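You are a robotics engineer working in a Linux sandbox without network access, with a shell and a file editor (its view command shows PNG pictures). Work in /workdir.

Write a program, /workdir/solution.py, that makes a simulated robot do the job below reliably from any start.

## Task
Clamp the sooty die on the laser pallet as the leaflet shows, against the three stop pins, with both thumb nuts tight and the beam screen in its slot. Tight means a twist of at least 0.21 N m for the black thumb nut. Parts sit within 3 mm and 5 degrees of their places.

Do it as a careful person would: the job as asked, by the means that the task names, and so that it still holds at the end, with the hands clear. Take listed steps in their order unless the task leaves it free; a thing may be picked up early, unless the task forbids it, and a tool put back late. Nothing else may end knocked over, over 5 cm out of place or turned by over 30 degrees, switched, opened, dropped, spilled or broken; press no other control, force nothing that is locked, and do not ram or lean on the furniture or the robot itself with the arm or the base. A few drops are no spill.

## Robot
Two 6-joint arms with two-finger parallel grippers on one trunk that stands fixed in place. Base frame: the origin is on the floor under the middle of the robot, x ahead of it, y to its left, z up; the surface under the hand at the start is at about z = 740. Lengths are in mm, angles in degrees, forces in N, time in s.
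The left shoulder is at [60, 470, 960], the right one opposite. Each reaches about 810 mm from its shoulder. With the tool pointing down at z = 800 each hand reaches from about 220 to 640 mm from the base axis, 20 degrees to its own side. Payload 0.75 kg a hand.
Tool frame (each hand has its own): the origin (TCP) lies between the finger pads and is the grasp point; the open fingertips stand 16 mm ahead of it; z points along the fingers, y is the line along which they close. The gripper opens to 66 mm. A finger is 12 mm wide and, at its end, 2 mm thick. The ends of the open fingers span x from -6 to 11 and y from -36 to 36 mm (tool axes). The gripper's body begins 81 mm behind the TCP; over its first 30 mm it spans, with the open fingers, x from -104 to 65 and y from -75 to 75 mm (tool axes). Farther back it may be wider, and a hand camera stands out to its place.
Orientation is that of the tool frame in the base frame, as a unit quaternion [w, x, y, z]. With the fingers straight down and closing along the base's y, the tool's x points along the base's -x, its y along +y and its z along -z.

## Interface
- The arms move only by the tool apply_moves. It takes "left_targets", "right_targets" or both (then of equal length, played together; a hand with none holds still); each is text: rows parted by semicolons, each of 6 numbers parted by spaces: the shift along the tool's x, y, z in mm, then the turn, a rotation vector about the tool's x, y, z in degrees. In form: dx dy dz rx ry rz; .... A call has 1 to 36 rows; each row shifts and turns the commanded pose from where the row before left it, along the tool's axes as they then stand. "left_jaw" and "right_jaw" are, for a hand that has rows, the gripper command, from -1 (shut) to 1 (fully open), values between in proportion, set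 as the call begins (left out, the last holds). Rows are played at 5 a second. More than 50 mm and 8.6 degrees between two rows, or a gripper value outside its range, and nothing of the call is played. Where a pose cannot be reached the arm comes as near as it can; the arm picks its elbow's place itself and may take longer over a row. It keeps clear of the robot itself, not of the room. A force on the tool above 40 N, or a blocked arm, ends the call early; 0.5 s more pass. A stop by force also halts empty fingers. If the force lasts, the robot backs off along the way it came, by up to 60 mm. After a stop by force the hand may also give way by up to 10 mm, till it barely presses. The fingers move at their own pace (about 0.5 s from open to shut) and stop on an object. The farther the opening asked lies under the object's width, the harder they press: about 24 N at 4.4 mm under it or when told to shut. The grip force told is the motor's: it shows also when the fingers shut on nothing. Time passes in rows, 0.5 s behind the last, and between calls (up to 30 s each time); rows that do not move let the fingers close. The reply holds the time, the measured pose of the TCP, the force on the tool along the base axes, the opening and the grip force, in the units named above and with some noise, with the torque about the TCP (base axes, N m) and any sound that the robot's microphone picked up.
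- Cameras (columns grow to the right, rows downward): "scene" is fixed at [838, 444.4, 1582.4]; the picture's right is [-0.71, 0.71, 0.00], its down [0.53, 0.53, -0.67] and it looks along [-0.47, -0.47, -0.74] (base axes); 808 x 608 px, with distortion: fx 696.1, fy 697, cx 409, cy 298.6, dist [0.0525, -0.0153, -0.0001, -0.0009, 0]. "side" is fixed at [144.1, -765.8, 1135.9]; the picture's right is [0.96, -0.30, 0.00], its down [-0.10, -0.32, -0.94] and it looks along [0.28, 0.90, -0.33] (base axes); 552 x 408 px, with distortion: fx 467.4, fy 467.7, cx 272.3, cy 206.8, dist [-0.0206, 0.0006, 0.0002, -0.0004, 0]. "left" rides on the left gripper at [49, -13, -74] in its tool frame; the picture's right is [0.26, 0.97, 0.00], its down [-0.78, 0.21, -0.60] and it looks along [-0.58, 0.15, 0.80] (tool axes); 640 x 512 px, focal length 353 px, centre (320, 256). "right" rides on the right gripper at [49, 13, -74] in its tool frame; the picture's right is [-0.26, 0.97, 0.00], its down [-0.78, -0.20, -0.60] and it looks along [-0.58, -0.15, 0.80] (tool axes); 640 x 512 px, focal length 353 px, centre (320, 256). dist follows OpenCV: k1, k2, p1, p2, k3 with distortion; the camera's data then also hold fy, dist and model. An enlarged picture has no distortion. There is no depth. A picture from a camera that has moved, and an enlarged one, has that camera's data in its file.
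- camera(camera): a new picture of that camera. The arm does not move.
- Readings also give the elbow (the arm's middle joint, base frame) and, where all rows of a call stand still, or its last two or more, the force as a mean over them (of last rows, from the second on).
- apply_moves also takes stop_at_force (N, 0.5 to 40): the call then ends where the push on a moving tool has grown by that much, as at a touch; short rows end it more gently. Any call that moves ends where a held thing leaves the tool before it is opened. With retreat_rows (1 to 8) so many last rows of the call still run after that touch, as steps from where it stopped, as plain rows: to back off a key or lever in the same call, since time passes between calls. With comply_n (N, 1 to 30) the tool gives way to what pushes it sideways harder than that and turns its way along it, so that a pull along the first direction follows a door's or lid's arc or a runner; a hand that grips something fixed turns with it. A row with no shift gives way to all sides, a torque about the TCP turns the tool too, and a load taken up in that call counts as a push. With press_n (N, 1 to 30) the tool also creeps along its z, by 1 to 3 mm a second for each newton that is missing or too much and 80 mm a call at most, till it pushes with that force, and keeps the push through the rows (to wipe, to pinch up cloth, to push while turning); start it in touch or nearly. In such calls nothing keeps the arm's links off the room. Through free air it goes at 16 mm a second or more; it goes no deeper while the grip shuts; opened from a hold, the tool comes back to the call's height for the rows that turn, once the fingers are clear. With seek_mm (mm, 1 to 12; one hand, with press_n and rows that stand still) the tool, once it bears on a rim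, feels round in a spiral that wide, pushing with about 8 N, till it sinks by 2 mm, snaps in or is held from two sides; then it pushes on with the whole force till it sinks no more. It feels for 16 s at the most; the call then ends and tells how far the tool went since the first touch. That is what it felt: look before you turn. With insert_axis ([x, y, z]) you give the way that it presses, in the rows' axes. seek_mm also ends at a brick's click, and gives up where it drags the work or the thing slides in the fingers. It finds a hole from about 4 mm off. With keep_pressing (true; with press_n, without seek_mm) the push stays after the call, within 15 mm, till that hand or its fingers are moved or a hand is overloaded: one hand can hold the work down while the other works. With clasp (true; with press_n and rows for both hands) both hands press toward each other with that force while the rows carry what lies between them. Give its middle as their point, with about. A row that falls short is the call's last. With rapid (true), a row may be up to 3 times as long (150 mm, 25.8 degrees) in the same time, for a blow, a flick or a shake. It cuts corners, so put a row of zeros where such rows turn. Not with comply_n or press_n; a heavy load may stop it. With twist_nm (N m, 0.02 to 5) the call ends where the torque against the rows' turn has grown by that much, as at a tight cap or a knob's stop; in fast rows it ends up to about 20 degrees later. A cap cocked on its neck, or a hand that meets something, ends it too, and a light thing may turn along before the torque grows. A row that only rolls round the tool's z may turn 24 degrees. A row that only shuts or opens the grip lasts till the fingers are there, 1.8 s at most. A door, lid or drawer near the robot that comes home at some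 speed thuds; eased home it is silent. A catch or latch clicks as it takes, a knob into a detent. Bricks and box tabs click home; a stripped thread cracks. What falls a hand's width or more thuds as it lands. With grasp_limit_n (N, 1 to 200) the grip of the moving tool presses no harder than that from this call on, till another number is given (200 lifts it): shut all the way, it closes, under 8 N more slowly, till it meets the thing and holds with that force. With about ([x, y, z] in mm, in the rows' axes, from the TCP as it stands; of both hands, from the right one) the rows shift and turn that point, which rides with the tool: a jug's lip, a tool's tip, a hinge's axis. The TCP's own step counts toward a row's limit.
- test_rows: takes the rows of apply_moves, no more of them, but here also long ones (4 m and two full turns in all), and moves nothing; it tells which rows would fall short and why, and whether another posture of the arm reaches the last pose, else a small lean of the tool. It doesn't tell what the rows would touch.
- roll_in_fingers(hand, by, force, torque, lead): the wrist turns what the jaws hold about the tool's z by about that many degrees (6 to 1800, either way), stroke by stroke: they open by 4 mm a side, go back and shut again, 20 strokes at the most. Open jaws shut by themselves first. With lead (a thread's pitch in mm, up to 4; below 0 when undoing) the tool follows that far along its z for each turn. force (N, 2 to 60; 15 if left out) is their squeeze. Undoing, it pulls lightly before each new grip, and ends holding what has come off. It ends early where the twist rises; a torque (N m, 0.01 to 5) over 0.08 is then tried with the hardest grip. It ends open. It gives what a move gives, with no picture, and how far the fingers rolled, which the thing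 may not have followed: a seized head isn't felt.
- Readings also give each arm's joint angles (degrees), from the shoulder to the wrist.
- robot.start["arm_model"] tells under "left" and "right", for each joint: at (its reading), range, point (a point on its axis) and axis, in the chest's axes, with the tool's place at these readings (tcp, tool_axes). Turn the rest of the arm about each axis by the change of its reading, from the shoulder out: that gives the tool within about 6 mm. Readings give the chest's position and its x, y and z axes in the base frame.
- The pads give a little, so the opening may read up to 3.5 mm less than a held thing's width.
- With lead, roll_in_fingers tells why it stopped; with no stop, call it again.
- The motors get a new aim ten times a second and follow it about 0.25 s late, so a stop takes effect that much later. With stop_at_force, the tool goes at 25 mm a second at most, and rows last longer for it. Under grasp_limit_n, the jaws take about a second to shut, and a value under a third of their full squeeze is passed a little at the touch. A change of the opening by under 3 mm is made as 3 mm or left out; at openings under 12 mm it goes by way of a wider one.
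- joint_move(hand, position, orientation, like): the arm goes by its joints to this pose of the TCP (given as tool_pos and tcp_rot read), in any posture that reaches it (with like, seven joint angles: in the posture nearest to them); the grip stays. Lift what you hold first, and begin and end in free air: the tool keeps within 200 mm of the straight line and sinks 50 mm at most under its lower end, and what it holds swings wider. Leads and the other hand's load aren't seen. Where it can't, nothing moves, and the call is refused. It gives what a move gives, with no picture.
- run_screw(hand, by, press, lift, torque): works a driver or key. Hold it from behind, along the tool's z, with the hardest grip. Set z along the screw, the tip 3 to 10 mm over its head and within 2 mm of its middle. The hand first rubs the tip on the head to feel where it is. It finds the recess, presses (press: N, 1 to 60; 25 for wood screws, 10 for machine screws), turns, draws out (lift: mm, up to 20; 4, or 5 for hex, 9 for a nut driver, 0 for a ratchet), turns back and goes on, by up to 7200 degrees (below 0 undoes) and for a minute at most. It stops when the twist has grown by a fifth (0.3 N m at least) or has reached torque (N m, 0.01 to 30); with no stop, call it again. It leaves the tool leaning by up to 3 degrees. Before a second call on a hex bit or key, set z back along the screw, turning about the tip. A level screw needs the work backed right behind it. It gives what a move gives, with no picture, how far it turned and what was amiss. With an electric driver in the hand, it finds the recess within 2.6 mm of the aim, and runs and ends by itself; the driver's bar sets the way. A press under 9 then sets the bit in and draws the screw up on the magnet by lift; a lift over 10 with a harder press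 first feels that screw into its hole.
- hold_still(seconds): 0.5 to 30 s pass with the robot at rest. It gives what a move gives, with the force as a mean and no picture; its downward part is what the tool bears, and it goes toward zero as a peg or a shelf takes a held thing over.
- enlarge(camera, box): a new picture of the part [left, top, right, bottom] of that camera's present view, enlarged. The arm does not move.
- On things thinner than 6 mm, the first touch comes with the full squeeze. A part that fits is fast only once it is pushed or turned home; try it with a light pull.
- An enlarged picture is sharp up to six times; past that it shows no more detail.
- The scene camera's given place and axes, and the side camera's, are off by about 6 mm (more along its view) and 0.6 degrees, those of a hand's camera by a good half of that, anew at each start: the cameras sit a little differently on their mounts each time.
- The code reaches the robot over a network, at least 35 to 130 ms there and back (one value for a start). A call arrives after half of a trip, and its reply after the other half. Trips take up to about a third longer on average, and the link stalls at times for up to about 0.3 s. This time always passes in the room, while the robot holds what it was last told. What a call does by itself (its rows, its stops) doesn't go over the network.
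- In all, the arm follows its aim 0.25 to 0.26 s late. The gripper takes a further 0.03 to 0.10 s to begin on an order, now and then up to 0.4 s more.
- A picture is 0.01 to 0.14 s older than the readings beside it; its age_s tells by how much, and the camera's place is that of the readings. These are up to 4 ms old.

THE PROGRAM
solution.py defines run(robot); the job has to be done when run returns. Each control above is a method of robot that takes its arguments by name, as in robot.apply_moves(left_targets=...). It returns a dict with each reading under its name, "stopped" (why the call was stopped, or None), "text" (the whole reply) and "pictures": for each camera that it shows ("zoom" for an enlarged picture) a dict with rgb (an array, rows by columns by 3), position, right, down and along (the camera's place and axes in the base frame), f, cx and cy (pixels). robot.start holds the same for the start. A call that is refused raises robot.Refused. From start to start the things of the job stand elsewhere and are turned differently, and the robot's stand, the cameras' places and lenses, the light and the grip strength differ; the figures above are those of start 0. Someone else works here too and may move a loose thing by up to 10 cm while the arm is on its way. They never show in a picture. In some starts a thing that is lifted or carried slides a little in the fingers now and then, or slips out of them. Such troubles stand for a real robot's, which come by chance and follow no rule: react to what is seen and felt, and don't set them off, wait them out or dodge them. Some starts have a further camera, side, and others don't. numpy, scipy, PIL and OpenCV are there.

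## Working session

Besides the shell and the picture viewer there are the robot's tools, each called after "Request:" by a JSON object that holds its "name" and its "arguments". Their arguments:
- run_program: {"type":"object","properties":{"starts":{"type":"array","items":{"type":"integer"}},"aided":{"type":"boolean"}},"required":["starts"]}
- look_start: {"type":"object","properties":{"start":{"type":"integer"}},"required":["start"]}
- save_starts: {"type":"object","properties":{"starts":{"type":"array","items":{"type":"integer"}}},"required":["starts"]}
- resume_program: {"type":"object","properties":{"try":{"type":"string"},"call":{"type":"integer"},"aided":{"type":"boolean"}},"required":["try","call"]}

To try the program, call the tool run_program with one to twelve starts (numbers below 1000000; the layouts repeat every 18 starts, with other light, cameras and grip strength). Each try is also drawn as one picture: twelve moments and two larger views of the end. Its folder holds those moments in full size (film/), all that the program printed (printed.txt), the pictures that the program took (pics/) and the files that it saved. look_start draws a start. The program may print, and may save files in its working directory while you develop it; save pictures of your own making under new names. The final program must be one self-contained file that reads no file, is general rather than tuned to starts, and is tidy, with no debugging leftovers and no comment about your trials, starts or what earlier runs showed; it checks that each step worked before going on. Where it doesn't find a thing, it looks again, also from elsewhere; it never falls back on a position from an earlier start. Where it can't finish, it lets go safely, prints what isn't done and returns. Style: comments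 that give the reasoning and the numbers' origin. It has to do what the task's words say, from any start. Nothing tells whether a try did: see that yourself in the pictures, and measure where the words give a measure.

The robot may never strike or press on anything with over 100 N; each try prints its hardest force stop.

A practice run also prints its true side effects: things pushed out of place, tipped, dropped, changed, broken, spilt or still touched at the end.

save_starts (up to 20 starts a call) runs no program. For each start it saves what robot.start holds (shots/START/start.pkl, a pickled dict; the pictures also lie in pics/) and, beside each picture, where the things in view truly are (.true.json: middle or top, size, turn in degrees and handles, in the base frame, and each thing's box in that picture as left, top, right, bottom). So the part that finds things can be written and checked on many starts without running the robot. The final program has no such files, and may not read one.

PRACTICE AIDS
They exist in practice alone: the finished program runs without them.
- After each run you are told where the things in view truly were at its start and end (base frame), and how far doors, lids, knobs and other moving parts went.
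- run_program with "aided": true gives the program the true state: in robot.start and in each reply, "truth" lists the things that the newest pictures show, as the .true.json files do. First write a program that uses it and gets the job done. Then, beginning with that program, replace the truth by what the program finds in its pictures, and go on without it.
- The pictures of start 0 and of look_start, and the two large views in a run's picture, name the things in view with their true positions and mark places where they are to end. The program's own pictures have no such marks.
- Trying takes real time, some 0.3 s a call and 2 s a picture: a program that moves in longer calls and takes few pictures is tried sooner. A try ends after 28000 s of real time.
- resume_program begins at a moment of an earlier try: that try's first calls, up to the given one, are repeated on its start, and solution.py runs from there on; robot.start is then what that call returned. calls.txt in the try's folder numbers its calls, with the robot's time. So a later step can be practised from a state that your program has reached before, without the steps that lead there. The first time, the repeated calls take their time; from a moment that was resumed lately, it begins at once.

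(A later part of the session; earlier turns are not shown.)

```bash
cd /workdir; cat src/70_work.py src/80_job.py
```

```text
# ---------------------------------------------------------------------------
# Handling parts. Each step is measured in the hand's own pictures, against the
# part or the pallet, so that the arm's model has to be right only over centimetres.
# ---------------------------------------------------------------------------

PINCH = np.array([PAD, 0, 12])      # amid the pads, in the tool's frame
# Where to aim, in turn, if a part catches on a rim: the holes take it from about 1 mm off.
NUDGES = [(0, 0), (0, 0), (0.6, 0.6), (-0.6, -0.6), (0.6, -0.6), (-0.6, 0.6)]
TWIST = 0.30        # N m: the task's 0.21 and a margin for the reading; the pads slip at about 0.55
TURN_STEP = 7.5     # degrees in a row; the robot allows 8.6


class Worker(Hand):
    def measure(self, part, doubts, pivot=None):
        """Fit a part to an enlarged picture of where it is thought to be. Gives fit and picture.

        A rounded edge shows as two lines, so one picture tells a part's distance only to a few
        millimetres. Of the doubts, the narrowest first, a wider one has to fit clearly better.
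        """
        zoom = self.look(part.place[:3, 3], 2 * norm(part.kind.half) + 18)
        best = Fit(part.place)
        for doubt in doubts:
            fit = locate([zoom], part.kind.shape, part.place, doubt, self.hiding(part), pivot)
            note("fit", part.kind.name, fit.share, fit.count, step_between(part.place, fit.pose), fit.pose[:3, 3])
            if not best.good or fit.merit > 1.25 * best.merit:
                best = fit
        note("measure", part.kind.name, best.share, best.count, step_between(part.place, best.pose), best.pose[:3, 3])
        snap(part.kind.name, zoom, [(part.kind.shape, best.pose)], self.hiding(part))
        return best, zoom

    def hiding(self, part=None):
        return self.site.covers(self, part) + [(FIXTURE, np.eye(4))]

    def over(self, T):
        """A pose over T at which the hand can open wide, higher than a post that was moved there."""
        heights, points = self.site.heights(self), apply(T, self.cloud())
        rise = max(45, 38 - points[:, 2].min())
        while heights.gap(points + rise * UP, 9) < 6 and rise < 150:
            rise += 5
        return shift(z=rise) @ T

    def roomy_opening(self, T, part, width):
        """The widest of some openings at which the fingers have room at T."""
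        heights = self.site.heights(self, part)
        for opening in np.minimum(width + np.array([20, 14]), FULL_OPENING):
            wide, narrow = (heights.gap(apply(T, finger_points(o)), 3) for o in (opening, width + PLAY))
            if wide > min(narrow, 3) - 0.3:
                return opening
        return width + PLAY

    def holding(self, width):
        """The pads give, so the opening reads up to 3.5 mm less than the width between them."""
        return max(width - 5, 2.5) < self.opening < width + 2

    def find_again(self, part, expected, view=None):
        """The part's pose as this hand sees it, alike to the expected one. With a wide view, it
        may also turn out to lie the other way round."""
        kind, far = part.kind, 3 if view else 1.5
        fit, zoom = self.measure(part, [(far, far, 0.6, 0.8, 0.8, far + 1), (3, 3, 3, 4, 4, 5)], shift(*part.place[:3, 3]))
        if view and not part.holder:
            other = confirm(view, zoom, kind, [part.pose], self.hiding(part))
            fit = other if other.good and (other.merit > 1.15 * fit.merit or not fit.good) else fit
        if not fit.good:
            if not part.holder:
                self.site.lose(part)
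            raise Trouble(f"the {kind.name} is not where it was")
        T = kind.nearest_alike(kind.levelled(fit.pose), expected)
        if not part.holder:
            part.seen_at(fit.pose)
            if any(np.greater(kind.difference(expected, T), (4, 7))):
                raise Trouble(f"the {kind.name} lies otherwise than thought")
        return T

    def pick(self, part, grasp, expected):
        self.travel(self.over(expected @ grasp.tool), FULL_OPENING)
        seen = self.find_again(part, expected, self.take_view())
        T = seen @ grasp.tool
        opening = self.roomy_opening(T, part, grasp.width)
        self.glide(shift(z=32) @ T, 15, opening=opening)
        self.settle(shift(z=32) @ T, PINCH, 1.5, 3, 1.5, 3)
        self.glide(T, 7)
        # Someone may have moved it meanwhile; and from here it is seen against the fingers.
        seen = self.find_again(part, seen)
        self.settle(seen @ grasp.tool, PINCH, 1.0, 1.2, 1.5, 4)
        self.grip(0)
        note("shut", self.opening, self.force)
        if not self.holding(grasp.width):
            self.grip(opening)
            raise Trouble(f"the fingers did not get the {part.kind.name}")
        if part.holder:
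            part.holder.let_go()
        self.part, self.hold, self.width, part.holder = part, inv(self.tool) @ seen, grasp.width, self
        self.load = WEIGHTS.get(part.kind, 0.0)
        # Slowly out of a ring, the rails or a hole.
        self.glide(shift(z=24) @ self.tool, 6, rest=False, learn=False)

    def watch(self, part):
        """Measure a long part from the side: from over its end neither its height nor its pitch shows."""
        if self.watching is not part:
            middle = part.place[:3, 3]
            off = wrap(heading(part.place[:3, 1]) - self.outward(middle), 180)
            self.look_from(middle * (1, 1, 0.5), 230, 35, facing=self.outward(middle) + off - np.clip(off, -20, 20))
            self.watching = part
        self.take_view(PALLET)
        # Pocket, slot or pads fix where it is across its length.
        return self.measure(part, [(2, 0.1, 2.5, 0.7, 4, 0.7), (8, 0.2, 8, 1, 12, 1)])[0]

    def check_hold(self):
        """See how the part sits in the fingers: it can slide along the pads and swing between them."""
        part = self.part
        doubts = [(0.5, 1.5, 0.5, 2, 0.8, 2), (2.5, 1.5, 2.5, 2, 5, 2), (6, 1.5, 8, 3, 20, 3)]
        if part.kind is SCREEN:
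            # This hand's camera sees the screen edge on, so it tells only what the other can't.
            watched, doubts = self.site.other(self).watch(part), [(0.1, 1.5, 0.1, 2, 0.1, 2)]
            if watched.good:
                self.hold = inv(self.tool) @ watched.pose
        fit, _ = self.measure(part, doubts, self.tool @ shift(*PINCH))
        if fit.good:
            self.hold = inv(self.tool) @ fit.pose
        return watched.good if part.kind is SCREEN else fit.good

    def hover(self, seat, S):
        """The tool's pose with the part well over its place S, and over that place's neighbours."""
        gap = self.site.heights(self, self.part).gap(apply(S, self.part.kind.skin), 5)
        return shift(z=max(seat.entry + 18, 6 - gap)) @ S @ inv(self.hold)

    def lower(self, seat, S):
        """Lower the part to S step by step. Tells if it got there."""
        T = S @ inv(self.hold)
        lead = apply(inv(T), seat.lead)
        first, *steps = (motion @ T for motion in seat.way_in())
        if seat.rock.any():
            # The raised end comes down wide of the pin beside it.
            self.glide(shift(*-2.5 * seat.aside, 7) @ first, 8, rest=False, learn=False)
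        self.glide(first, 8)
        self.settle(first, lead, 0.6 if seat.entry else 1.5, 1.5, 0.7, 5)
        for step in steps:
            self.follow([self.joints_for(step)], rest=False, learn=False)
            height, wished = (apply(E, lead)[2] - seat.lead[2] for E in (self.tool, step))
            note("down", wished, apply(self.tool, lead) - seat.lead, self.force)
            # In free air the arm trails by 3 mm at most; 5.5 mm press with about 3 N.
            if height - wished > 5.5 or max(height, wished) < 0:
                break
        # The lowest rim that a part can catch on is that of a pocket, 5 mm up.
        return height < 2.8 or not seat.entry

    def let_go(self):
        """Open, and go straight up."""
        part = self.part
        opening = self.roomy_opening(self.tool, part, self.width)
        part.pose, part.holder, self.part, self.load = part.place, None, None, 0.0
        self.follow([self.q], learn=False)
        self.grip(opening)
        T = self.tool
        self.glide(shift(z=24) @ T, 6, rest=False, learn=False)
        self.glide(self.over(T), 12)

    def put_in(self, seat, S):
        """Bring the held part down into the seat, at S or a pose alike. Gives that pose."""
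        part, kind = self.part, self.part.kind
        self.travel(self.hover(seat, S))
        for nudge in NUDGES:
            self.take_view(PALLET if seat in SEATS else FIXTURE)
            if not self.check_hold() and seat.entry:
                raise Trouble(f"the {kind.name} is not seen in the fingers")
            meant = self.true_pose(self.joints_for(self.hover(seat, S))) @ self.hold
            if seat.entry and kind.difference(meant, part.place)[1] > 5:
                # It has swung in the fingers: the hand has to stand otherwise, if there is room for that.
                grasp = Grasp(inv(self.hold), self.width)
                cost, poses = reach_costs(self, self.site.heights(self, part), kind, seat.pose, [grasp])
                if np.isinf(cost[0]):
                    raise Trouble(f"the {kind.name} has slid in the fingers")
                S = poses[0]
                self.travel(self.hover(seat, S))
                self.take_view(PALLET)
            S = kind.nearest_alike(S, part.place)
            if self.lower(seat, shift(*nudge) @ S):
                return S
            self.glide(shift(z=seat.entry + 6) @ self.tool, 6, rest=False, learn=False)
            self.glide(self.hover(seat, S), 8)
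        raise Trouble(f"{seat} does not go in")

    def set_down(self, seat, S):
        part, kind, site = self.part, self.part.kind, self.site
        S = self.put_in(seat, S)
        self.let_go()
        part.pose = S
        self.grip(FULL_OPENING)
        if seat.rock.any():
            fit = (site.other(self) if kind is SCREEN else self).watch(part)
        else:
            self.take_view(PALLET if seat in SEATS else FIXTURE)
            fit, _ = self.measure(part, [(1.5, 1.5, 0.6, 1.5, 1.5, 2), (3, 3, 4, 5, 5, 5)], shift(*S[:3, 3]))
        if not fit.good:
            site.lose(part)
            raise Trouble(f"the {kind.name} is not where it was set down")
        site.record(part, fit.pose)
        note("PLACED", kind.name, part.seat, step_between(seat.pose, kind.nearest_alike(fit.pose, seat.pose)))
        # The pallet is not fastened, and creeps by fractions of a millimetre when it is worked on.
        for hand in site.hands:
            hand.spread[6:8, 6:8] += 0.3 ** 2 * np.eye(2)

    def carry_out(self, move):
        note("MOVE", self.side, move.part.kind.name, move.cost, move.seat, move.start[:3, 3], self.joints_for(move.start @ move.grasp.tool), self.joints_for(move.end @ move.grasp.tool))
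        other = self.site.other(self)
        if not other.part:
            other.park()
        if not self.part:
            self.pick(move.part, move.grasp, move.start)
        other.park()
        if move.seat:
            self.set_down(move.seat, move.end)
        else:
            self.travel(move.end @ inv(self.hold))
            self.take_view()
            if not self.check_hold():
                raise Trouble(f"the {move.part.kind.name} is not seen in the fingers")
            self.settle(move.end @ inv(self.hold), PINCH, 1.5, 2, 1.5, 3)
            other.park()

    def recover(self):
        """After a trouble: note a part that is gone from the fingers, and get a known command."""
        if self.part:
            self.grip(0)
            if not self.holding(self.width):
                self.site.lose(self.part)
                self.part.holder, self.part, self.load = None, None, 0.0
        if not self.aim_known:
            self.parked = False
            self.park()

    def sweep(self, nut):
        """The longest turn that this hand can give a nut in one stroke, as tool poses round its middle."""
        heights, best = self.site.heights(self, nut, alone=True), []
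        home = shift(*nut.pose[:2, 3], NUT_HOME)
        for lean in (0, 10, 20, 30, 40):
            # Clockwise from above; the tips reach just under the rim's middle.
            tools = np.array([pose(pointing_down(self.outward(home[:3, 3]) + a, lean), (0, 0, lean / 12 - 0.5))
                              @ shift(-PAD, 0, -16) for a in np.arange(120, -121, -TURN_STEP)])
            free = (strain(self.joints_for(home @ tools)) < 1.2) & (room_costs(heights, home @ tools, 36) < 2.5)
            for is_free, run in itertools.groupby(range(len(tools)), key=lambda k: free[k]):
                run = tools[list(run)]
                if is_free and len(run) > len(best) + 1:
                    best = run
        return best

    def stroke(self, nut, sweep):
        """Grip the nut, turn it, let go and come back. Gives the angle, and if the twist ended it."""
        fit, _ = self.measure(nut, [(1, 1, 2.5, 1.5, 1.5, 1)])
        middle = shift(*(fit.pose if fit.good else nut.pose)[:3, 3])
        self.glide(middle @ sweep[0], 8)
        self.settle(middle @ sweep[0], PINCH, 1.2, 1.2, 1.5, 3)
        self.grip(0)
        if not self.holding(29.5):
            self.grip(44)
            raise Trouble("the fingers did not get the thumb nut")
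        sinks = np.arange(len(sweep)) * TURN_STEP / 360 * THREAD_PITCH
        path = np.array([self.joints_for(shift(z=-z) @ middle @ T) for z, T in zip(sinks, sweep)])
        try:
            self.follow(path[1:], rest=False, learn=False, twist_nm=TWIST)
        except Trouble:
            pass        # a stop is what the last strokes are meant to end in
        stopped, at = self.reply["stopped"] or "", norm(path - self.q).argmin()
        note("stroke", at * TURN_STEP, middle[2, 3], stopped, self.force, self.reply[self.side + "_torque"], self.opening, apply(self.tool, PINCH), self.q - path[at])
        self.grip(44)
        nut.pose = shift(*nut.pose[:2, 3], max(middle[2, 3] - sinks[at], NUT_HOME))
        rise = 30 if stopped else 0
        if stopped:
            self.glide(shift(z=rise) @ self.tool, 8, learn=False)
            self.reset_aim()
        self.follow([self.joints_for(shift(z=rise) @ middle @ T) for T in sweep[at::-1]])
        return at * TURN_STEP, "torque grew" in stopped

    def screw_down(self, nut, sweep, tight):
        """Run the nut down to the strap. Tight, till two strokes in a row end at the twist, the second at once."""
        self.site.other(self).park()
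        self.travel(self.over(shift(*nut.pose[:3, 3]) @ sweep[0]), FULL_OPENING)
        self.take_view(PALLET)
        self.grip(44)
        was_twisted = False
        # The thread takes 6.4 turns; a hand that slips on the rim needs more.
        for _ in range(int(11 * 360 / TURN_STEP / (len(sweep) - 1)) + 4):
            turned, twisted = self.stroke(nut, sweep)
            left = nut.pose[2, 3] - NUT_HOME
            # Higher up than two turns, a twist is the joints' friction, not the strap.
            twisted = twisted and left < 2 * THREAD_PITCH
            if twisted and was_twisted and turned < 35 or not tight and (twisted or left < THREAD_PITCH):
                return True
            was_twisted = twisted
        return False
# ---------------------------------------------------------------------------
# The job.
# ---------------------------------------------------------------------------

SMALL, LARGE = (PIN, BAR, POST, NUT), (STRAP, SCREEN, DIE)
# The kit board keeps the small parts to the pallet's left and the large ones to its right.
USUAL_SPOTS = [((-130, 50), (NUT,)), ((-90, 190), SMALL), ((-50, 330), SMALL), ((60, 330), SMALL),
               ((60, 200), SMALL), ((-160, -20), (NUT,)), ((-165, 140), (NUT,)),
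               ((-100, -130), LARGE), ((-10, -250), LARGE), ((-100, -250), LARGE)]
EVERYWHERE = [(x, y) for y in range(420, -381, -115) for x in (-160, -40, 80)]


class Job:
    def __init__(self, robot):
        self.site = Site()
        self.hands = self.site.hands = [Worker(robot, side, self.site) for side in ("left", "right")]
        self.tight = []

    def get_ready(self):
        left, right = self.hands
        for hand in self.hands:
            # The hands start high over the table, so they can go straight apart.
            hand.follow(list(np.linspace(hand.q, hand.parking, 12)[1:]), learn=False)
            hand.reset_aim()
            hand.parked = True
        views = left.get_ready()
        left.park()
        right.base = left.stand()
        views += right.get_ready()
        # Each hand's first and last view look out over the pallet.
        T = find_leaflet([view for k, view in enumerate(views) if k % 4 in (0, 3) and view.calibrated])
        note("leaflet", None if T is None else step_between(np.eye(4), T))
        if T is not None:
            self.site.leaflet = [(LEAFLET, T)]

    def look_for(self, spot, kinds, thorough=False, roll=0):
        """Look at a spot of the table with the nearer hand, and note the missing parts seen there."""
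        site, point = self.site, np.r_[spot[:2], -15.0]
        if not any(map(site.lacks, kinds)):
            return
        free = [hand for hand in self.hands if not hand.part]
        hand = min(free, key=lambda hand: norm(point - apply(hand.stand(), hand.shoulder)))
        site.other(hand).park()
        hand.look_from(point, 270, 15, roll)
        view = hand.take_view()
        note("LOOK", hand.side, spot, [k.name for k in kinds if site.lacks(k)])
        snap("wide", view, site.loose())
        for kind in filter(site.lacks, kinds):
            # The pallet's holes and reflections look like parts, which lie there only after a drop.
            known = site.loose() + site.leaflet + ([] if thorough else [(PALLET, np.eye(4))])
            guesses = suggest(view.without(known), kind, point, 170)[:5]
            seats = [(1, [seat.pose]) for seat in site.empty_seats() if thorough and seat.kind is kind]
            for score, poses in seats + guesses:
                middle = poses[0][:3, 3]
                taken = any(norm(middle - T[:3, 3]) < 14 for _, T in site.loose())
                if score < (0.3 if thorough else 0.42) or taken or not in_full_view(view, kind, poses[0]):
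                    continue
                zoom = hand.look(middle, 2 * norm(kind.half) + 26)
                fit = (locate([zoom], kind.shape, poses[0], (2, 2, 4, 4, 4, 4), hand.hiding()) if score == 1
                       else confirm(view, zoom, kind, poses, hand.hiding()))
                note("candidate", kind.name, score, fit.share, fit.count, fit.pose[:3, 3], fit.pose[:3, 2])
                if fit.share > 0.3: snap("cand", zoom, [(kind.shape, fit.pose)], hand.hiding())
                if fit.good and fit.count > 100:
                    site.record(Part(kind), fit.pose)
                if not site.lacks(kind):
                    break

    def find_missing(self, needed):
        """Search till all parts are found: where they were, where they belong, then everywhere."""
        site, kinds = self.site, SMALL + LARGE
        if not (site.clues or site.lacks(needed)):
            return
        # A thing that someone moves goes up to 100 mm.
        ring = [np.zeros(3)] + [rot_z(a) @ (85, 0, 0) for a in range(0, 360, 60)]
        looks = [(clue + step, kinds, True) for step in ring for clue in site.clues]
        looks += USUAL_SPOTS + [(spot, kinds, True, 50) for spot, kinds in USUAL_SPOTS]
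        looks += [(spot, kinds, True, roll) for roll in (0, -50) for spot in EVERYWHERE]
        for look in looks:
            try:
                self.look_for(*look)
            except Trouble as trouble:
                self.recover(trouble)
        site.clues = []
        if site.lacks(needed):
            raise Hopeless(f"a {needed.name} is nowhere to be found")

    def recover(self, trouble):
        print("Trouble:", trouble)
        note("TROUBLE", trouble)
        for hand in self.hands:
            try:
                hand.recover()
            except Trouble as more:
                print("Trouble:", more)

    def fill(self, seat):
        troubles = 0
        for _ in range(16):
            try:
                self.find_missing(seat.kind)
                if seat not in self.site.empty_seats():
                    return
                move = next_move(self.site, seat, min(troubles, 3))
                if move is None:
                    raise Hopeless(f"no hand can bring {seat}")
                move.hand.carry_out(move)
            except Trouble as trouble:
                troubles += 1
                self.recover(trouble)
        raise Hopeless(f"{seat} keeps going wrong")

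    def screw_down(self, nut, tight):
        for _ in range(3):
            try:
                hand, sweep = max(((hand, hand.sweep(nut)) for hand in self.hands), key=lambda pair: len(pair[1]))
                note("SWEEP", hand.side, len(sweep), nut.pose[:3, 3], tight)
                if len(sweep) > 4 and hand.screw_down(nut, sweep, tight):
                    self.tight += [nut] * tight
                    return
            except Trouble as trouble:
                self.recover(trouble)
        raise Hopeless("a thumb nut does not get tight")

    def work(self):
        self.get_ready()
        for seat in SEATS[:-1]:
            checkpoint(self)
            self.fill(seat)
        # A toe presses the die outside its bar, so one strap tightened alone would tip it.
        first, second = (part for part in self.site.parts if part.kind is NUT)
        for nut, tight in ((first, False), (second, True), (first, True)):
            checkpoint(self)
            self.screw_down(nut, tight)
        checkpoint(self)
        self.fill(SEATS[-1])

    def leave(self):
        """Set down what a hand still holds, and take both hands away."""
        for hand in self.hands:
            for _ in range(3):
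                try:
                    move = plan(self.site, hand.part, None, True, 1) if hand.part else None
                    if move:
                        move.hand.carry_out(move)
                    hand.park()
                    break
                except Trouble as trouble:
                    self.recover(trouble)

    def report(self):
        undone = [f"{seat} is not in place" for seat in self.site.empty_seats()]
        undone += ["a thumb nut is not tight"] * (2 - len(self.tight))
        print("Not done: " + "; ".join(undone) if undone else "Done: all parts seen in place, both nuts tight.")


def run(robot):
    job = Job(Counting(robot))
    try:
        job.work()
    except (Hopeless, Trouble) as reason:
        print("Giving up:", reason)
        note("GIVE UP", reason)
    job.leave()
    job.report()
```

```bash
cd /workdir; cat src/60_plan.py src/30_chain.py
```

```text
# ---------------------------------------------------------------------------
# Planning: which hand takes which part how, and whether it has to be set down
# on the way, to be turned over or to reach the other hand.
# ---------------------------------------------------------------------------

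PAD = 4.0           # the pads' middle, along the tool's x
PLAY = 8.0          # the least that the fingers open beyond a part's width
STEEPEST = 62       # degrees of lean; beyond that the gripper's body is lower than its fingertips
DETOUR = 5.0        # the cost of setting a part down and taking it again


class Grasp:
    """The tool's pose in a part's frame, the width between the pads, and what speaks against it."""

    def __init__(self, tool, width, cost=0.0):
        self.tool, self.width, self.cost = tool, width, cost


def grasps(kind, width, places, depths, tilts, across=AS_FITTED, cost=0.0, pad=PAD):
    """Grasps that close along the y of across, with each place so deep along the tool's z."""
    found = []
    for place, depth, tilt in itertools.product(places, depths, tilts):
        tool = pose(across @ pointing_down(0, tilt), place) @ shift(-pad, 0, -depth)
        if GRIPPER.distance(apply(inv(tool), kind.skin)).min() > 8:
            # A deep hold near the part's middle is the surest.
            found.append(Grasp(tool, width, cost + (depth - depths[0]) / 6 + abs(place[0]) / kind.half[0]))
    return found


SLIGHT, ALL_ROUND = (-10, 0, 10, 20, 30, 40), range(-140, 141, 10)
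OVER_THE_EDGE = (-130, -90, -50, -45, -40, 40, 45, 50, 90, 130)
GRASPS = {
    PIN: grasps(PIN, 16, [(0, 0, 8)], (10, 15), ALL_ROUND),
    POST: grasps(POST, 18, [(0, 0, 6)], (10, 14), ALL_ROUND),
    # A nut on its head has its rim at the ground: only the pads' lowest corners get at that.
    NUT: (grasps(NUT, 29.5, [(0, 0, 2)], (12, 15), ALL_ROUND)
          + grasps(NUT, 29.5, [(0, 0, 1)], [15], (-140, -135, -130), cost=1, pad=6.5)),
    BAR: (grasps(BAR, 12, grid((-16, -8, 0, 8, 16), [0], [5]), (11, 14), SLIGHT)
          + grasps(BAR, 12, [(0, 0, 0)], [14], OVER_THE_EDGE, cost=1)
          + grasps(BAR, 44, [(0, 0, 0)], [18], OVER_THE_EDGE + (0,), rot_z(90), 1)
          + grasps(BAR, 21, [(0, 0, 0)], [14], SLIGHT, ON_SIDE, 1)),
    DIE: (grasps(DIE, 48, [(0, 0, 0)], (11, 13), SLIGHT)
          + grasps(DIE, 48, [(0, 0, 0)], [12], OVER_THE_EDGE, cost=2)
          + grasps(DIE, 18, [(0, 0, 0)], [12], OVER_THE_EDGE + (0,), ON_SIDE, 2)),
    STRAP: [grasp for way in (AS_FITTED, rot_z(180)) for grasp in
            grasps(STRAP, 24, grid((-10, 0, 10, 20), [0]), (12, 15), SLIGHT, way)
            + grasps(STRAP, 24, [(0, 0, 0)], [15], OVER_THE_EDGE, way, 2)
            + grasps(STRAP, 12, [(0, 0, 0)], [12], OVER_THE_EDGE + (0,), way @ ON_SIDE, 2)],
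    SCREEN: grasps(SCREEN, 6, grid(range(-45, 46, 15), [0], [22]), [8], range(-10, 61, 10)),
}


def room_costs(heights, tools, width):
    """What it costs that fingers and gripper come close to something at each of these tool poses."""
    fingers = np.vstack([finger_points(width + PLAY), finger_points(width)[FINGER_TIPS]])
    gaps = heights.gaps(apply(tools.astype(np.float32), fingers.astype(np.float32)), (0, 1, 3, 5))
    body = heights.gaps(apply(tools.astype(np.float32), GRIPPER_SKIN.astype(np.float32)), (5, 9, 20))
    # A settled tool is within a millimetre or so of its place, a moving one within three.
    costs = np.clip(3 - gaps[0], 0, 3) / 2 + (gaps[1:] < 0.5).T @ (8, 2, 0.5) + (body[1:] < 8).T @ (8, 2)
    return np.where((gaps[0] < 0.5) | (body[0] < 4), np.inf, costs)


def reach_costs(hand, heights, kind, T, choices):
    """For each grasp: its least cost on a part at T, and which of the poses alike to T gives that."""
    alike = T @ kind.turns
    tools = alike[None] @ np.array([grasp.tool for grasp in choices])[:, None]
    lean = np.arccos(np.clip(-tools[..., 2, 2], -1, 1)) / DEG
    # Fingers that close along a slope would push the part into the ground.
    sloping = np.abs(tools[..., 2, 1]) > np.abs(tools[..., 2, 1]).min(1, keepdims=True) + 0.1
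    costs = np.where((lean > STEEPEST) | sloping, np.inf, (lean / 30) ** 2)
    for rise, weight in ((0, 1.0), (60, 0.5)):
        open_ = np.isfinite(costs)
        if open_.any():
            costs[open_] += weight * strain(hand.joints_for(shift(z=rise) @ tools[open_]))
    widths = np.array([grasp.width for grasp in choices])[:, None]
    for width in np.unique(widths):
        open_ = np.isfinite(costs) & (widths == width)
        if open_.any():
            costs[open_] += room_costs(heights, tools[open_], width)
    return costs.min(1), alike[costs.argmin(1)]


def overloads(hand, kind, poses, choices):
    """By how many N m the part at each of these poses is too much for the shoulder to raise."""
    q = hand.joints_for(poses @ np.array([grasp.tool for grasp in choices]))
    return np.maximum(hand.moment(q, WEIGHTS.get(kind, 0)) - hand.LIFTS, 0)


def blindness(hand, choices):
    """A camera that looks along a part's axis sees neither how it leans nor its foot."""
    eyes = np.array([apply(grasp.tool, hand.mount[:3, 3]) for grasp in choices])
    return 6.0 * (norm(eyes[:, :2]) < np.tan(18 * DEG) * np.abs(eyes[:, 2]))


def resting_places(heights, kind):
    """Ways to set such a part down on free spots, the spots 70 mm apart or more."""
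    places = np.vstack([grid((-100, -112, -124), range(-180, 301, 10), [BOARD_TOP]),
                        grid((-40, -15, 10), range(-290, 291, 10), [BOARD_TOP])])
    if kind is DIE:
        # Where the nuts leave it no room on the board, it fits on the table's strip in front of that.
        places = np.vstack([places, grid([TABLE_FRONT + 24], range(-150, 151, 10), [TABLE_TOP])])
    found = []
    for R in (R for rest in kind.rests if rest is not LEANING for R in kind.headings(rest, 30)):
        T = kind.levelled(pose(R, (0, 0, kind.foot(R))))
        skin, level = apply(T, kind.skin), places[:, 2]
        near, wide = (heights.level(places[:, None] + skin, margin).max(1) > level + 1 for margin in (9, 20))
        base = places[:, None] + skin * 0.6
        overhung = (heights.level(base).min(1) < level - 1) | (base[..., 0].min(1) < TABLE_FRONT + 8)
        spots = []
        # The roomy spots first, and of those the ones that both hands reach.
        for k in np.argsort(100 * wide + norm(places - (-150, 0, 0))):
            if not (near[k] or overhung[k]) and all(norm(places[k] - spot) > 70 for spot in spots):
                spots.append(places[k])
        found += [shift(*spot) @ T for spot in spots]
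    return found


def tippiness(kind, T):
    """Its height at T against its least width."""
    return kind.foot(T[:3, :3]) / kind.half[np.abs(T[2, :3]) < 0.5].min()


def meeting_place(site):
    """Where one hand passes the screen to the other: upright between the shoulders, over all else."""
    return site.base() @ pose(rot_z(90), (390, 0, 900))


class Move:
    """A hand takes a part at start and brings it to end, which is a pose alike to the seat's."""

    def __init__(self, cost, hand, part, grasp, start, end, seat):
        self.cost, self.hand, self.part, self.grasp = cost, hand, part, grasp
        self.start, self.end, self.seat = start, end, seat


def plan(site, part, seat, detours, whim):
    """The first move on the part's cheapest way to the seat, or with no seat to any free spot.

    whim shakes the costs, so that a try that went wrong is not simply repeated.
    """
    kind, holder = part.kind, part.holder
    choices = GRASPS[kind] + ([Grasp(inv(holder.hold), holder.width)] if holder else [])
    own = np.array([grasp.cost for grasp in choices])
    meeting = meeting_place(site)
    offered = holder and kind is SCREEN and norm(part.place[:3, 3] - meeting[:3, 3]) < 30
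    maps = [site.heights(hand, part, alone=not offered or hand is holder) for hand in site.hands]
    stops = [seat.pose if seat else part.place]
    if detours and kind is SCREEN:
        # The screen is too thin to stand by itself: it changes hands in the air, or goes back in its rails.
        stops.append(meeting if seat else SCREEN_RAILS)
    elif detours:
        stops += [T for T in resting_places(maps[0], kind) if seat or norm(T[:3, 3] - stops[0][:3, 3]) > 70]
    takes, leaves = [], []
    for hand, heights in zip(site.hands, maps):
        cost, poses = reach_costs(hand, heights, kind, kind.levelled(part.place), choices)
        cost += 4 * overloads(hand, kind, poses, choices)
        if holder:
            cost[:-1] += 0 if offered and hand is not holder else np.inf
            cost[-1] = 0 if hand is holder else np.inf
        takes.append((cost + own + whim * site.chance.random(len(own)), poses))
        leaves.append([reach_costs(hand, heights, kind, T, choices) for T in stops])
        leaves[-1][0][0][:] += blindness(hand, choices) if seat else np.inf
        if stops[-1] is meeting:
            # There each hand keeps to its own side of the screen's middle.
            cost, poses = leaves[-1][-1]
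            points = apply(inv(meeting) @ poses @ np.array([grasp.tool for grasp in choices]), hand.cloud(False))
            cost[((hand.sign * points[..., 0]).max(1) > -20) | bool(offered)] = np.inf

    # Indexed by hand, stop and grasp. Each round allows one more stop on the way.
    # A load that the shoulder can't raise it can still lower, only less nimbly.
    heavy = np.array([[overloads(hand, kind, poses, choices) for _, poses in at] for hand, at in zip(site.hands, leaves)])
    costs = np.array([[cost for cost, _ in at] for at in leaves]) + heavy
    tolls = np.array([0] + [DETOUR + (kind is not SCREEN) * tippiness(kind, T) for T in stops[1:]])
    onward = np.where(tolls > 0, np.inf, 0) if seat else tolls
    for _ in range(3 if seat else 0):
        finish = (costs + onward[:, None]).min(1, keepdims=True)
        onward[1:] = ((costs + 3 * heavy + own + finish).min((0, 2)) + tolls)[1:]
    total = np.array([cost for cost, _ in takes])[:, None] + costs + onward[:, None]
    h, s, g = np.unravel_index(total.argmin(), total.shape)
    if np.isinf(total[h, s, g]):
        return None
    goal = seat if s == 0 else None if stops[s] is meeting else Seat(kind, stops[s], 16 * (kind is SCREEN))
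    return Move(total[h, s, g], site.hands[h], part, choices[g], takes[h][1][g], leaves[h][s][1][g], goal)


def in_the_way(part, seat):
    """Whether a loose part lies in this seat or over it."""
    column = Heights([(seat.kind.shape, seat.pose)])
    return not part.holder and column.level(apply(part.pose, part.kind.skin), 3).max() > TABLE_TOP


def next_move(site, seat, whim):
    """The next move towards filling this seat, with whichever part comes cheapest, or None."""
    loose = [part for part in site.parts if not part.seat]
    first = ([part for part in loose if part.holder]
             or [part for part in loose if norm(part.pose[:2, 3]) < 180 and in_the_way(part, seat)])
    if first and first[0].kind is not seat.kind:
        return plan(site, first[0], None, True, whim)
    if first and first[0].holder and whim > 1 and seat.kind is not SCREEN:
        # This hold has failed more than once: set the part down and take it anew.
        move = plan(site, first[0], None, True, whim)
        if move:
            return move
    parts = first[:1] or [part for part in loose if part.kind is seat.kind]
    for detours in (False, True):
        moves = [plan(site, part, seat, detours, whim) for part in parts]
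        best = min(filter(None, moves), key=lambda move: move.cost, default=None)
        if best and (detours or best.cost < DETOUR + 1.5):
            return best
    # No grasp has room: move the nearest neighbour away.
    spots = np.array([seat.pose[:3, 3]] + [part.place[:3, 3] for part in parts])
    apart = lambda part: norm(spots - part.place[:3, 3]).min()
    near = sorted((part for part in loose if part not in parts and apart(part) < 110), key=apart)
    held = [part for part in parts if part.holder]
    return next(filter(None, (plan(site, part, None, True, whim) for part in held or near)), None)
# ---------------------------------------------------------------------------
# An arm's joints: where the readings say the tool is, and where it truly is.
# ---------------------------------------------------------------------------

# Link lengths as robot.start["arm_model"] gives them: the upper arm is cranked.
UPPER_ARM = np.array([59.55, 0.0, 300.0])
FOREARM, HAND = 300.0, 199.7
CRANK = np.arctan2(UPPER_ARM[0], UPPER_ARM[2]) / DEG


class Chain:
    """The six moving joints of one arm, and a Kalman filter for what their readings leave out.

    The filter's state is: the joints' offsets (6), the arm's stand (6), the hand's seat (6),
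    the bending of shoulder and elbow (2), and a rest that holds only near the last view (6).
    The task puts the joints' errors at 2 to 6 degrees in all; the stand is at first unknown.
    """

    DOUBT = np.r_[[2.0] * 6, 90, 90, 20, 0.7, 0.7, 8, [1.5] * 3, [0.4] * 3, 0.5, 0.5, [0.4] * 3, [0.1] * 3]
    NEAR = 30.0     # degrees of joint travel over which the rest fades

    def __init__(self, sign):
        self.sign = sign        # 1 for the right arm, -1 for the left, whose joints count mirrored
        self.shoulder = np.array([60.0, -470.0 * sign, 960.0])
        self.base = shift(-470, -40, -772)      # first guess: the pallet lies amid the hands' reach
        self.state = np.zeros(len(self.DOUBT))
        self.spread = np.diag(self.DOUBT ** 2)
        self.seen_at = np.zeros(6)

    def links(self, q):
        """The elbow, the wrist and the tool's pose, in the base frame."""
        waist = rot_z(self.sign * q[0])
        forearm = waist @ rot_y(q[1] + q[2])
        R = forearm @ rot_z(self.sign * q[3]) @ rot_y(q[4]) @ rot_z(self.sign * q[5])
        elbow = self.shoulder + waist @ rot_y(q[1]) @ UPPER_ARM
        wrist = elbow + FOREARM * forearm[:, 2]
        return elbow, wrist, pose(R, wrist + HAND * R[:, 2])

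    def forward(self, q):
        return self.links(q)[2]

    def inverse(self, T):
        """The joints, elbow up, for one pose or a stack of them; out of reach the elbow is straight."""
        w = T[..., :3, 3] - HAND * T[..., :3, 2] - self.shoulder
        upper = norm(UPPER_ARM)
        d = np.clip(norm(w), 60, upper + FOREARM - 0.01)
        waist = np.arctan2(w[..., 1], w[..., 0])
        lean = (np.arctan2(norm(w[..., :2]), w[..., 2])
                - np.arccos((upper ** 2 + d ** 2 - FOREARM ** 2) / (2 * upper * d)))
        bend = np.arccos((d ** 2 - upper ** 2 - FOREARM ** 2) / (2 * upper * FOREARM))
        forearm = Rotation.from_euler("ZY", np.stack([waist, lean + bend], -1)).as_matrix()
        M = np.swapaxes(forearm, -1, -2) @ T[..., :3, :3]
        q = np.stack([self.sign * waist, lean, bend, self.sign * np.arctan2(M[..., 1, 2], M[..., 0, 2]),
                      np.arccos(np.clip(M[..., 2, 2], -1, 1)),
                      self.sign * np.arctan2(M[..., 2, 1], -M[..., 2, 0])], -1)
        return q / DEG + np.array([0, -CRANK, CRANK, 0, 0, 0])

    def bending(self, q):
        """How far out from the shoulder and from the elbow the hand's weight hangs, in forearms."""
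        levers = np.zeros(np.shape(q))
        levers[..., 2] = np.sin((q[..., 1] + q[..., 2]) * DEG)
        levers[..., 1] = np.sin((q[..., 1] + CRANK) * DEG) + levers[..., 2]
        return levers

    def _fading(self, q):
        return np.exp(-norm(q - self.seen_at) / self.NEAR)

    def _offsets(self, q, state):
        return state[:6] + np.r_[0, state[18:20], 0, 0, 0] * self.bending(q)

    def stand(self, state=None):
        """The base frame's pose in the world, as this arm's shoulder gives it."""
        state = self.state if state is None else state
        return self.base @ shift(*state[6:9]) @ turned_about(rot_vec(state[9:12]), self.shoulder)

    def _model(self, q, state):
        return stepped(self.stand(state) @ self.forward(q + self._offsets(q, state)), state[12:18] + state[20:])

    def true_pose(self, q):
        """The tool's pose in the world at these readings."""
        return self._model(q, self.state * np.r_[np.ones(20), np.full(6, self._fading(q))])

    def joints_for(self, T):
        """The readings at which the tool truly is at the world pose T, or at each of a stack."""
        q, rest = self.seen_at, 0
        for _ in range(3 if T.ndim == 2 else 1):
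            hand = stepped(np.eye(4), self.state[12:18] + rest * self.state[20:])
            bent = self.inverse(inv(self.stand()) @ T @ inv(hand))
            q = bent - self._offsets(bent - self._offsets(bent, self.state), self.state)
            rest = self._fading(q)
        return q

    def _jacobian(self, q, state):
        T = self._model(q, state)
        return np.array([step_between(T, self._model(q, state + d)) * 100
                         for d in np.eye(len(state)) / 100]).T

    def move_on(self, q):
        """Carry the filter to the readings q. Gives the doubt of the tool's pose there."""
        keep = np.r_[np.ones(20), np.full(6, self._fading(q))]
        self.state = self.state * keep
        self.spread = self.spread * np.outer(keep, keep) + np.diag((1 - keep ** 2) * self.DOUBT ** 2)
        self.seen_at = q
        J = self._jacobian(q, self.state)
        return np.sqrt(np.diag(J @ self.spread @ J.T))

    def learn(self, T, spread):
        """Take in that the tool was seen at T, with that covariance, where the filter now stands."""
        # The readings are rounded to 0.1 mm and about 0.05 degrees.
        spread = spread + np.diag([0.1] * 3 + [0.05] * 3) ** 2
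        state = self.state
        for _ in range(3):
            J = self._jacobian(self.seen_at, state)
            gain = self.spread @ J.T @ np.linalg.inv(J @ self.spread @ J.T + spread)
            miss = step_between(self._model(self.seen_at, state), T)
            state = self.state + gain @ (miss + J @ (state - self.state))
        self.state, self.spread = state, self.spread - gain @ J @ self.spread
```

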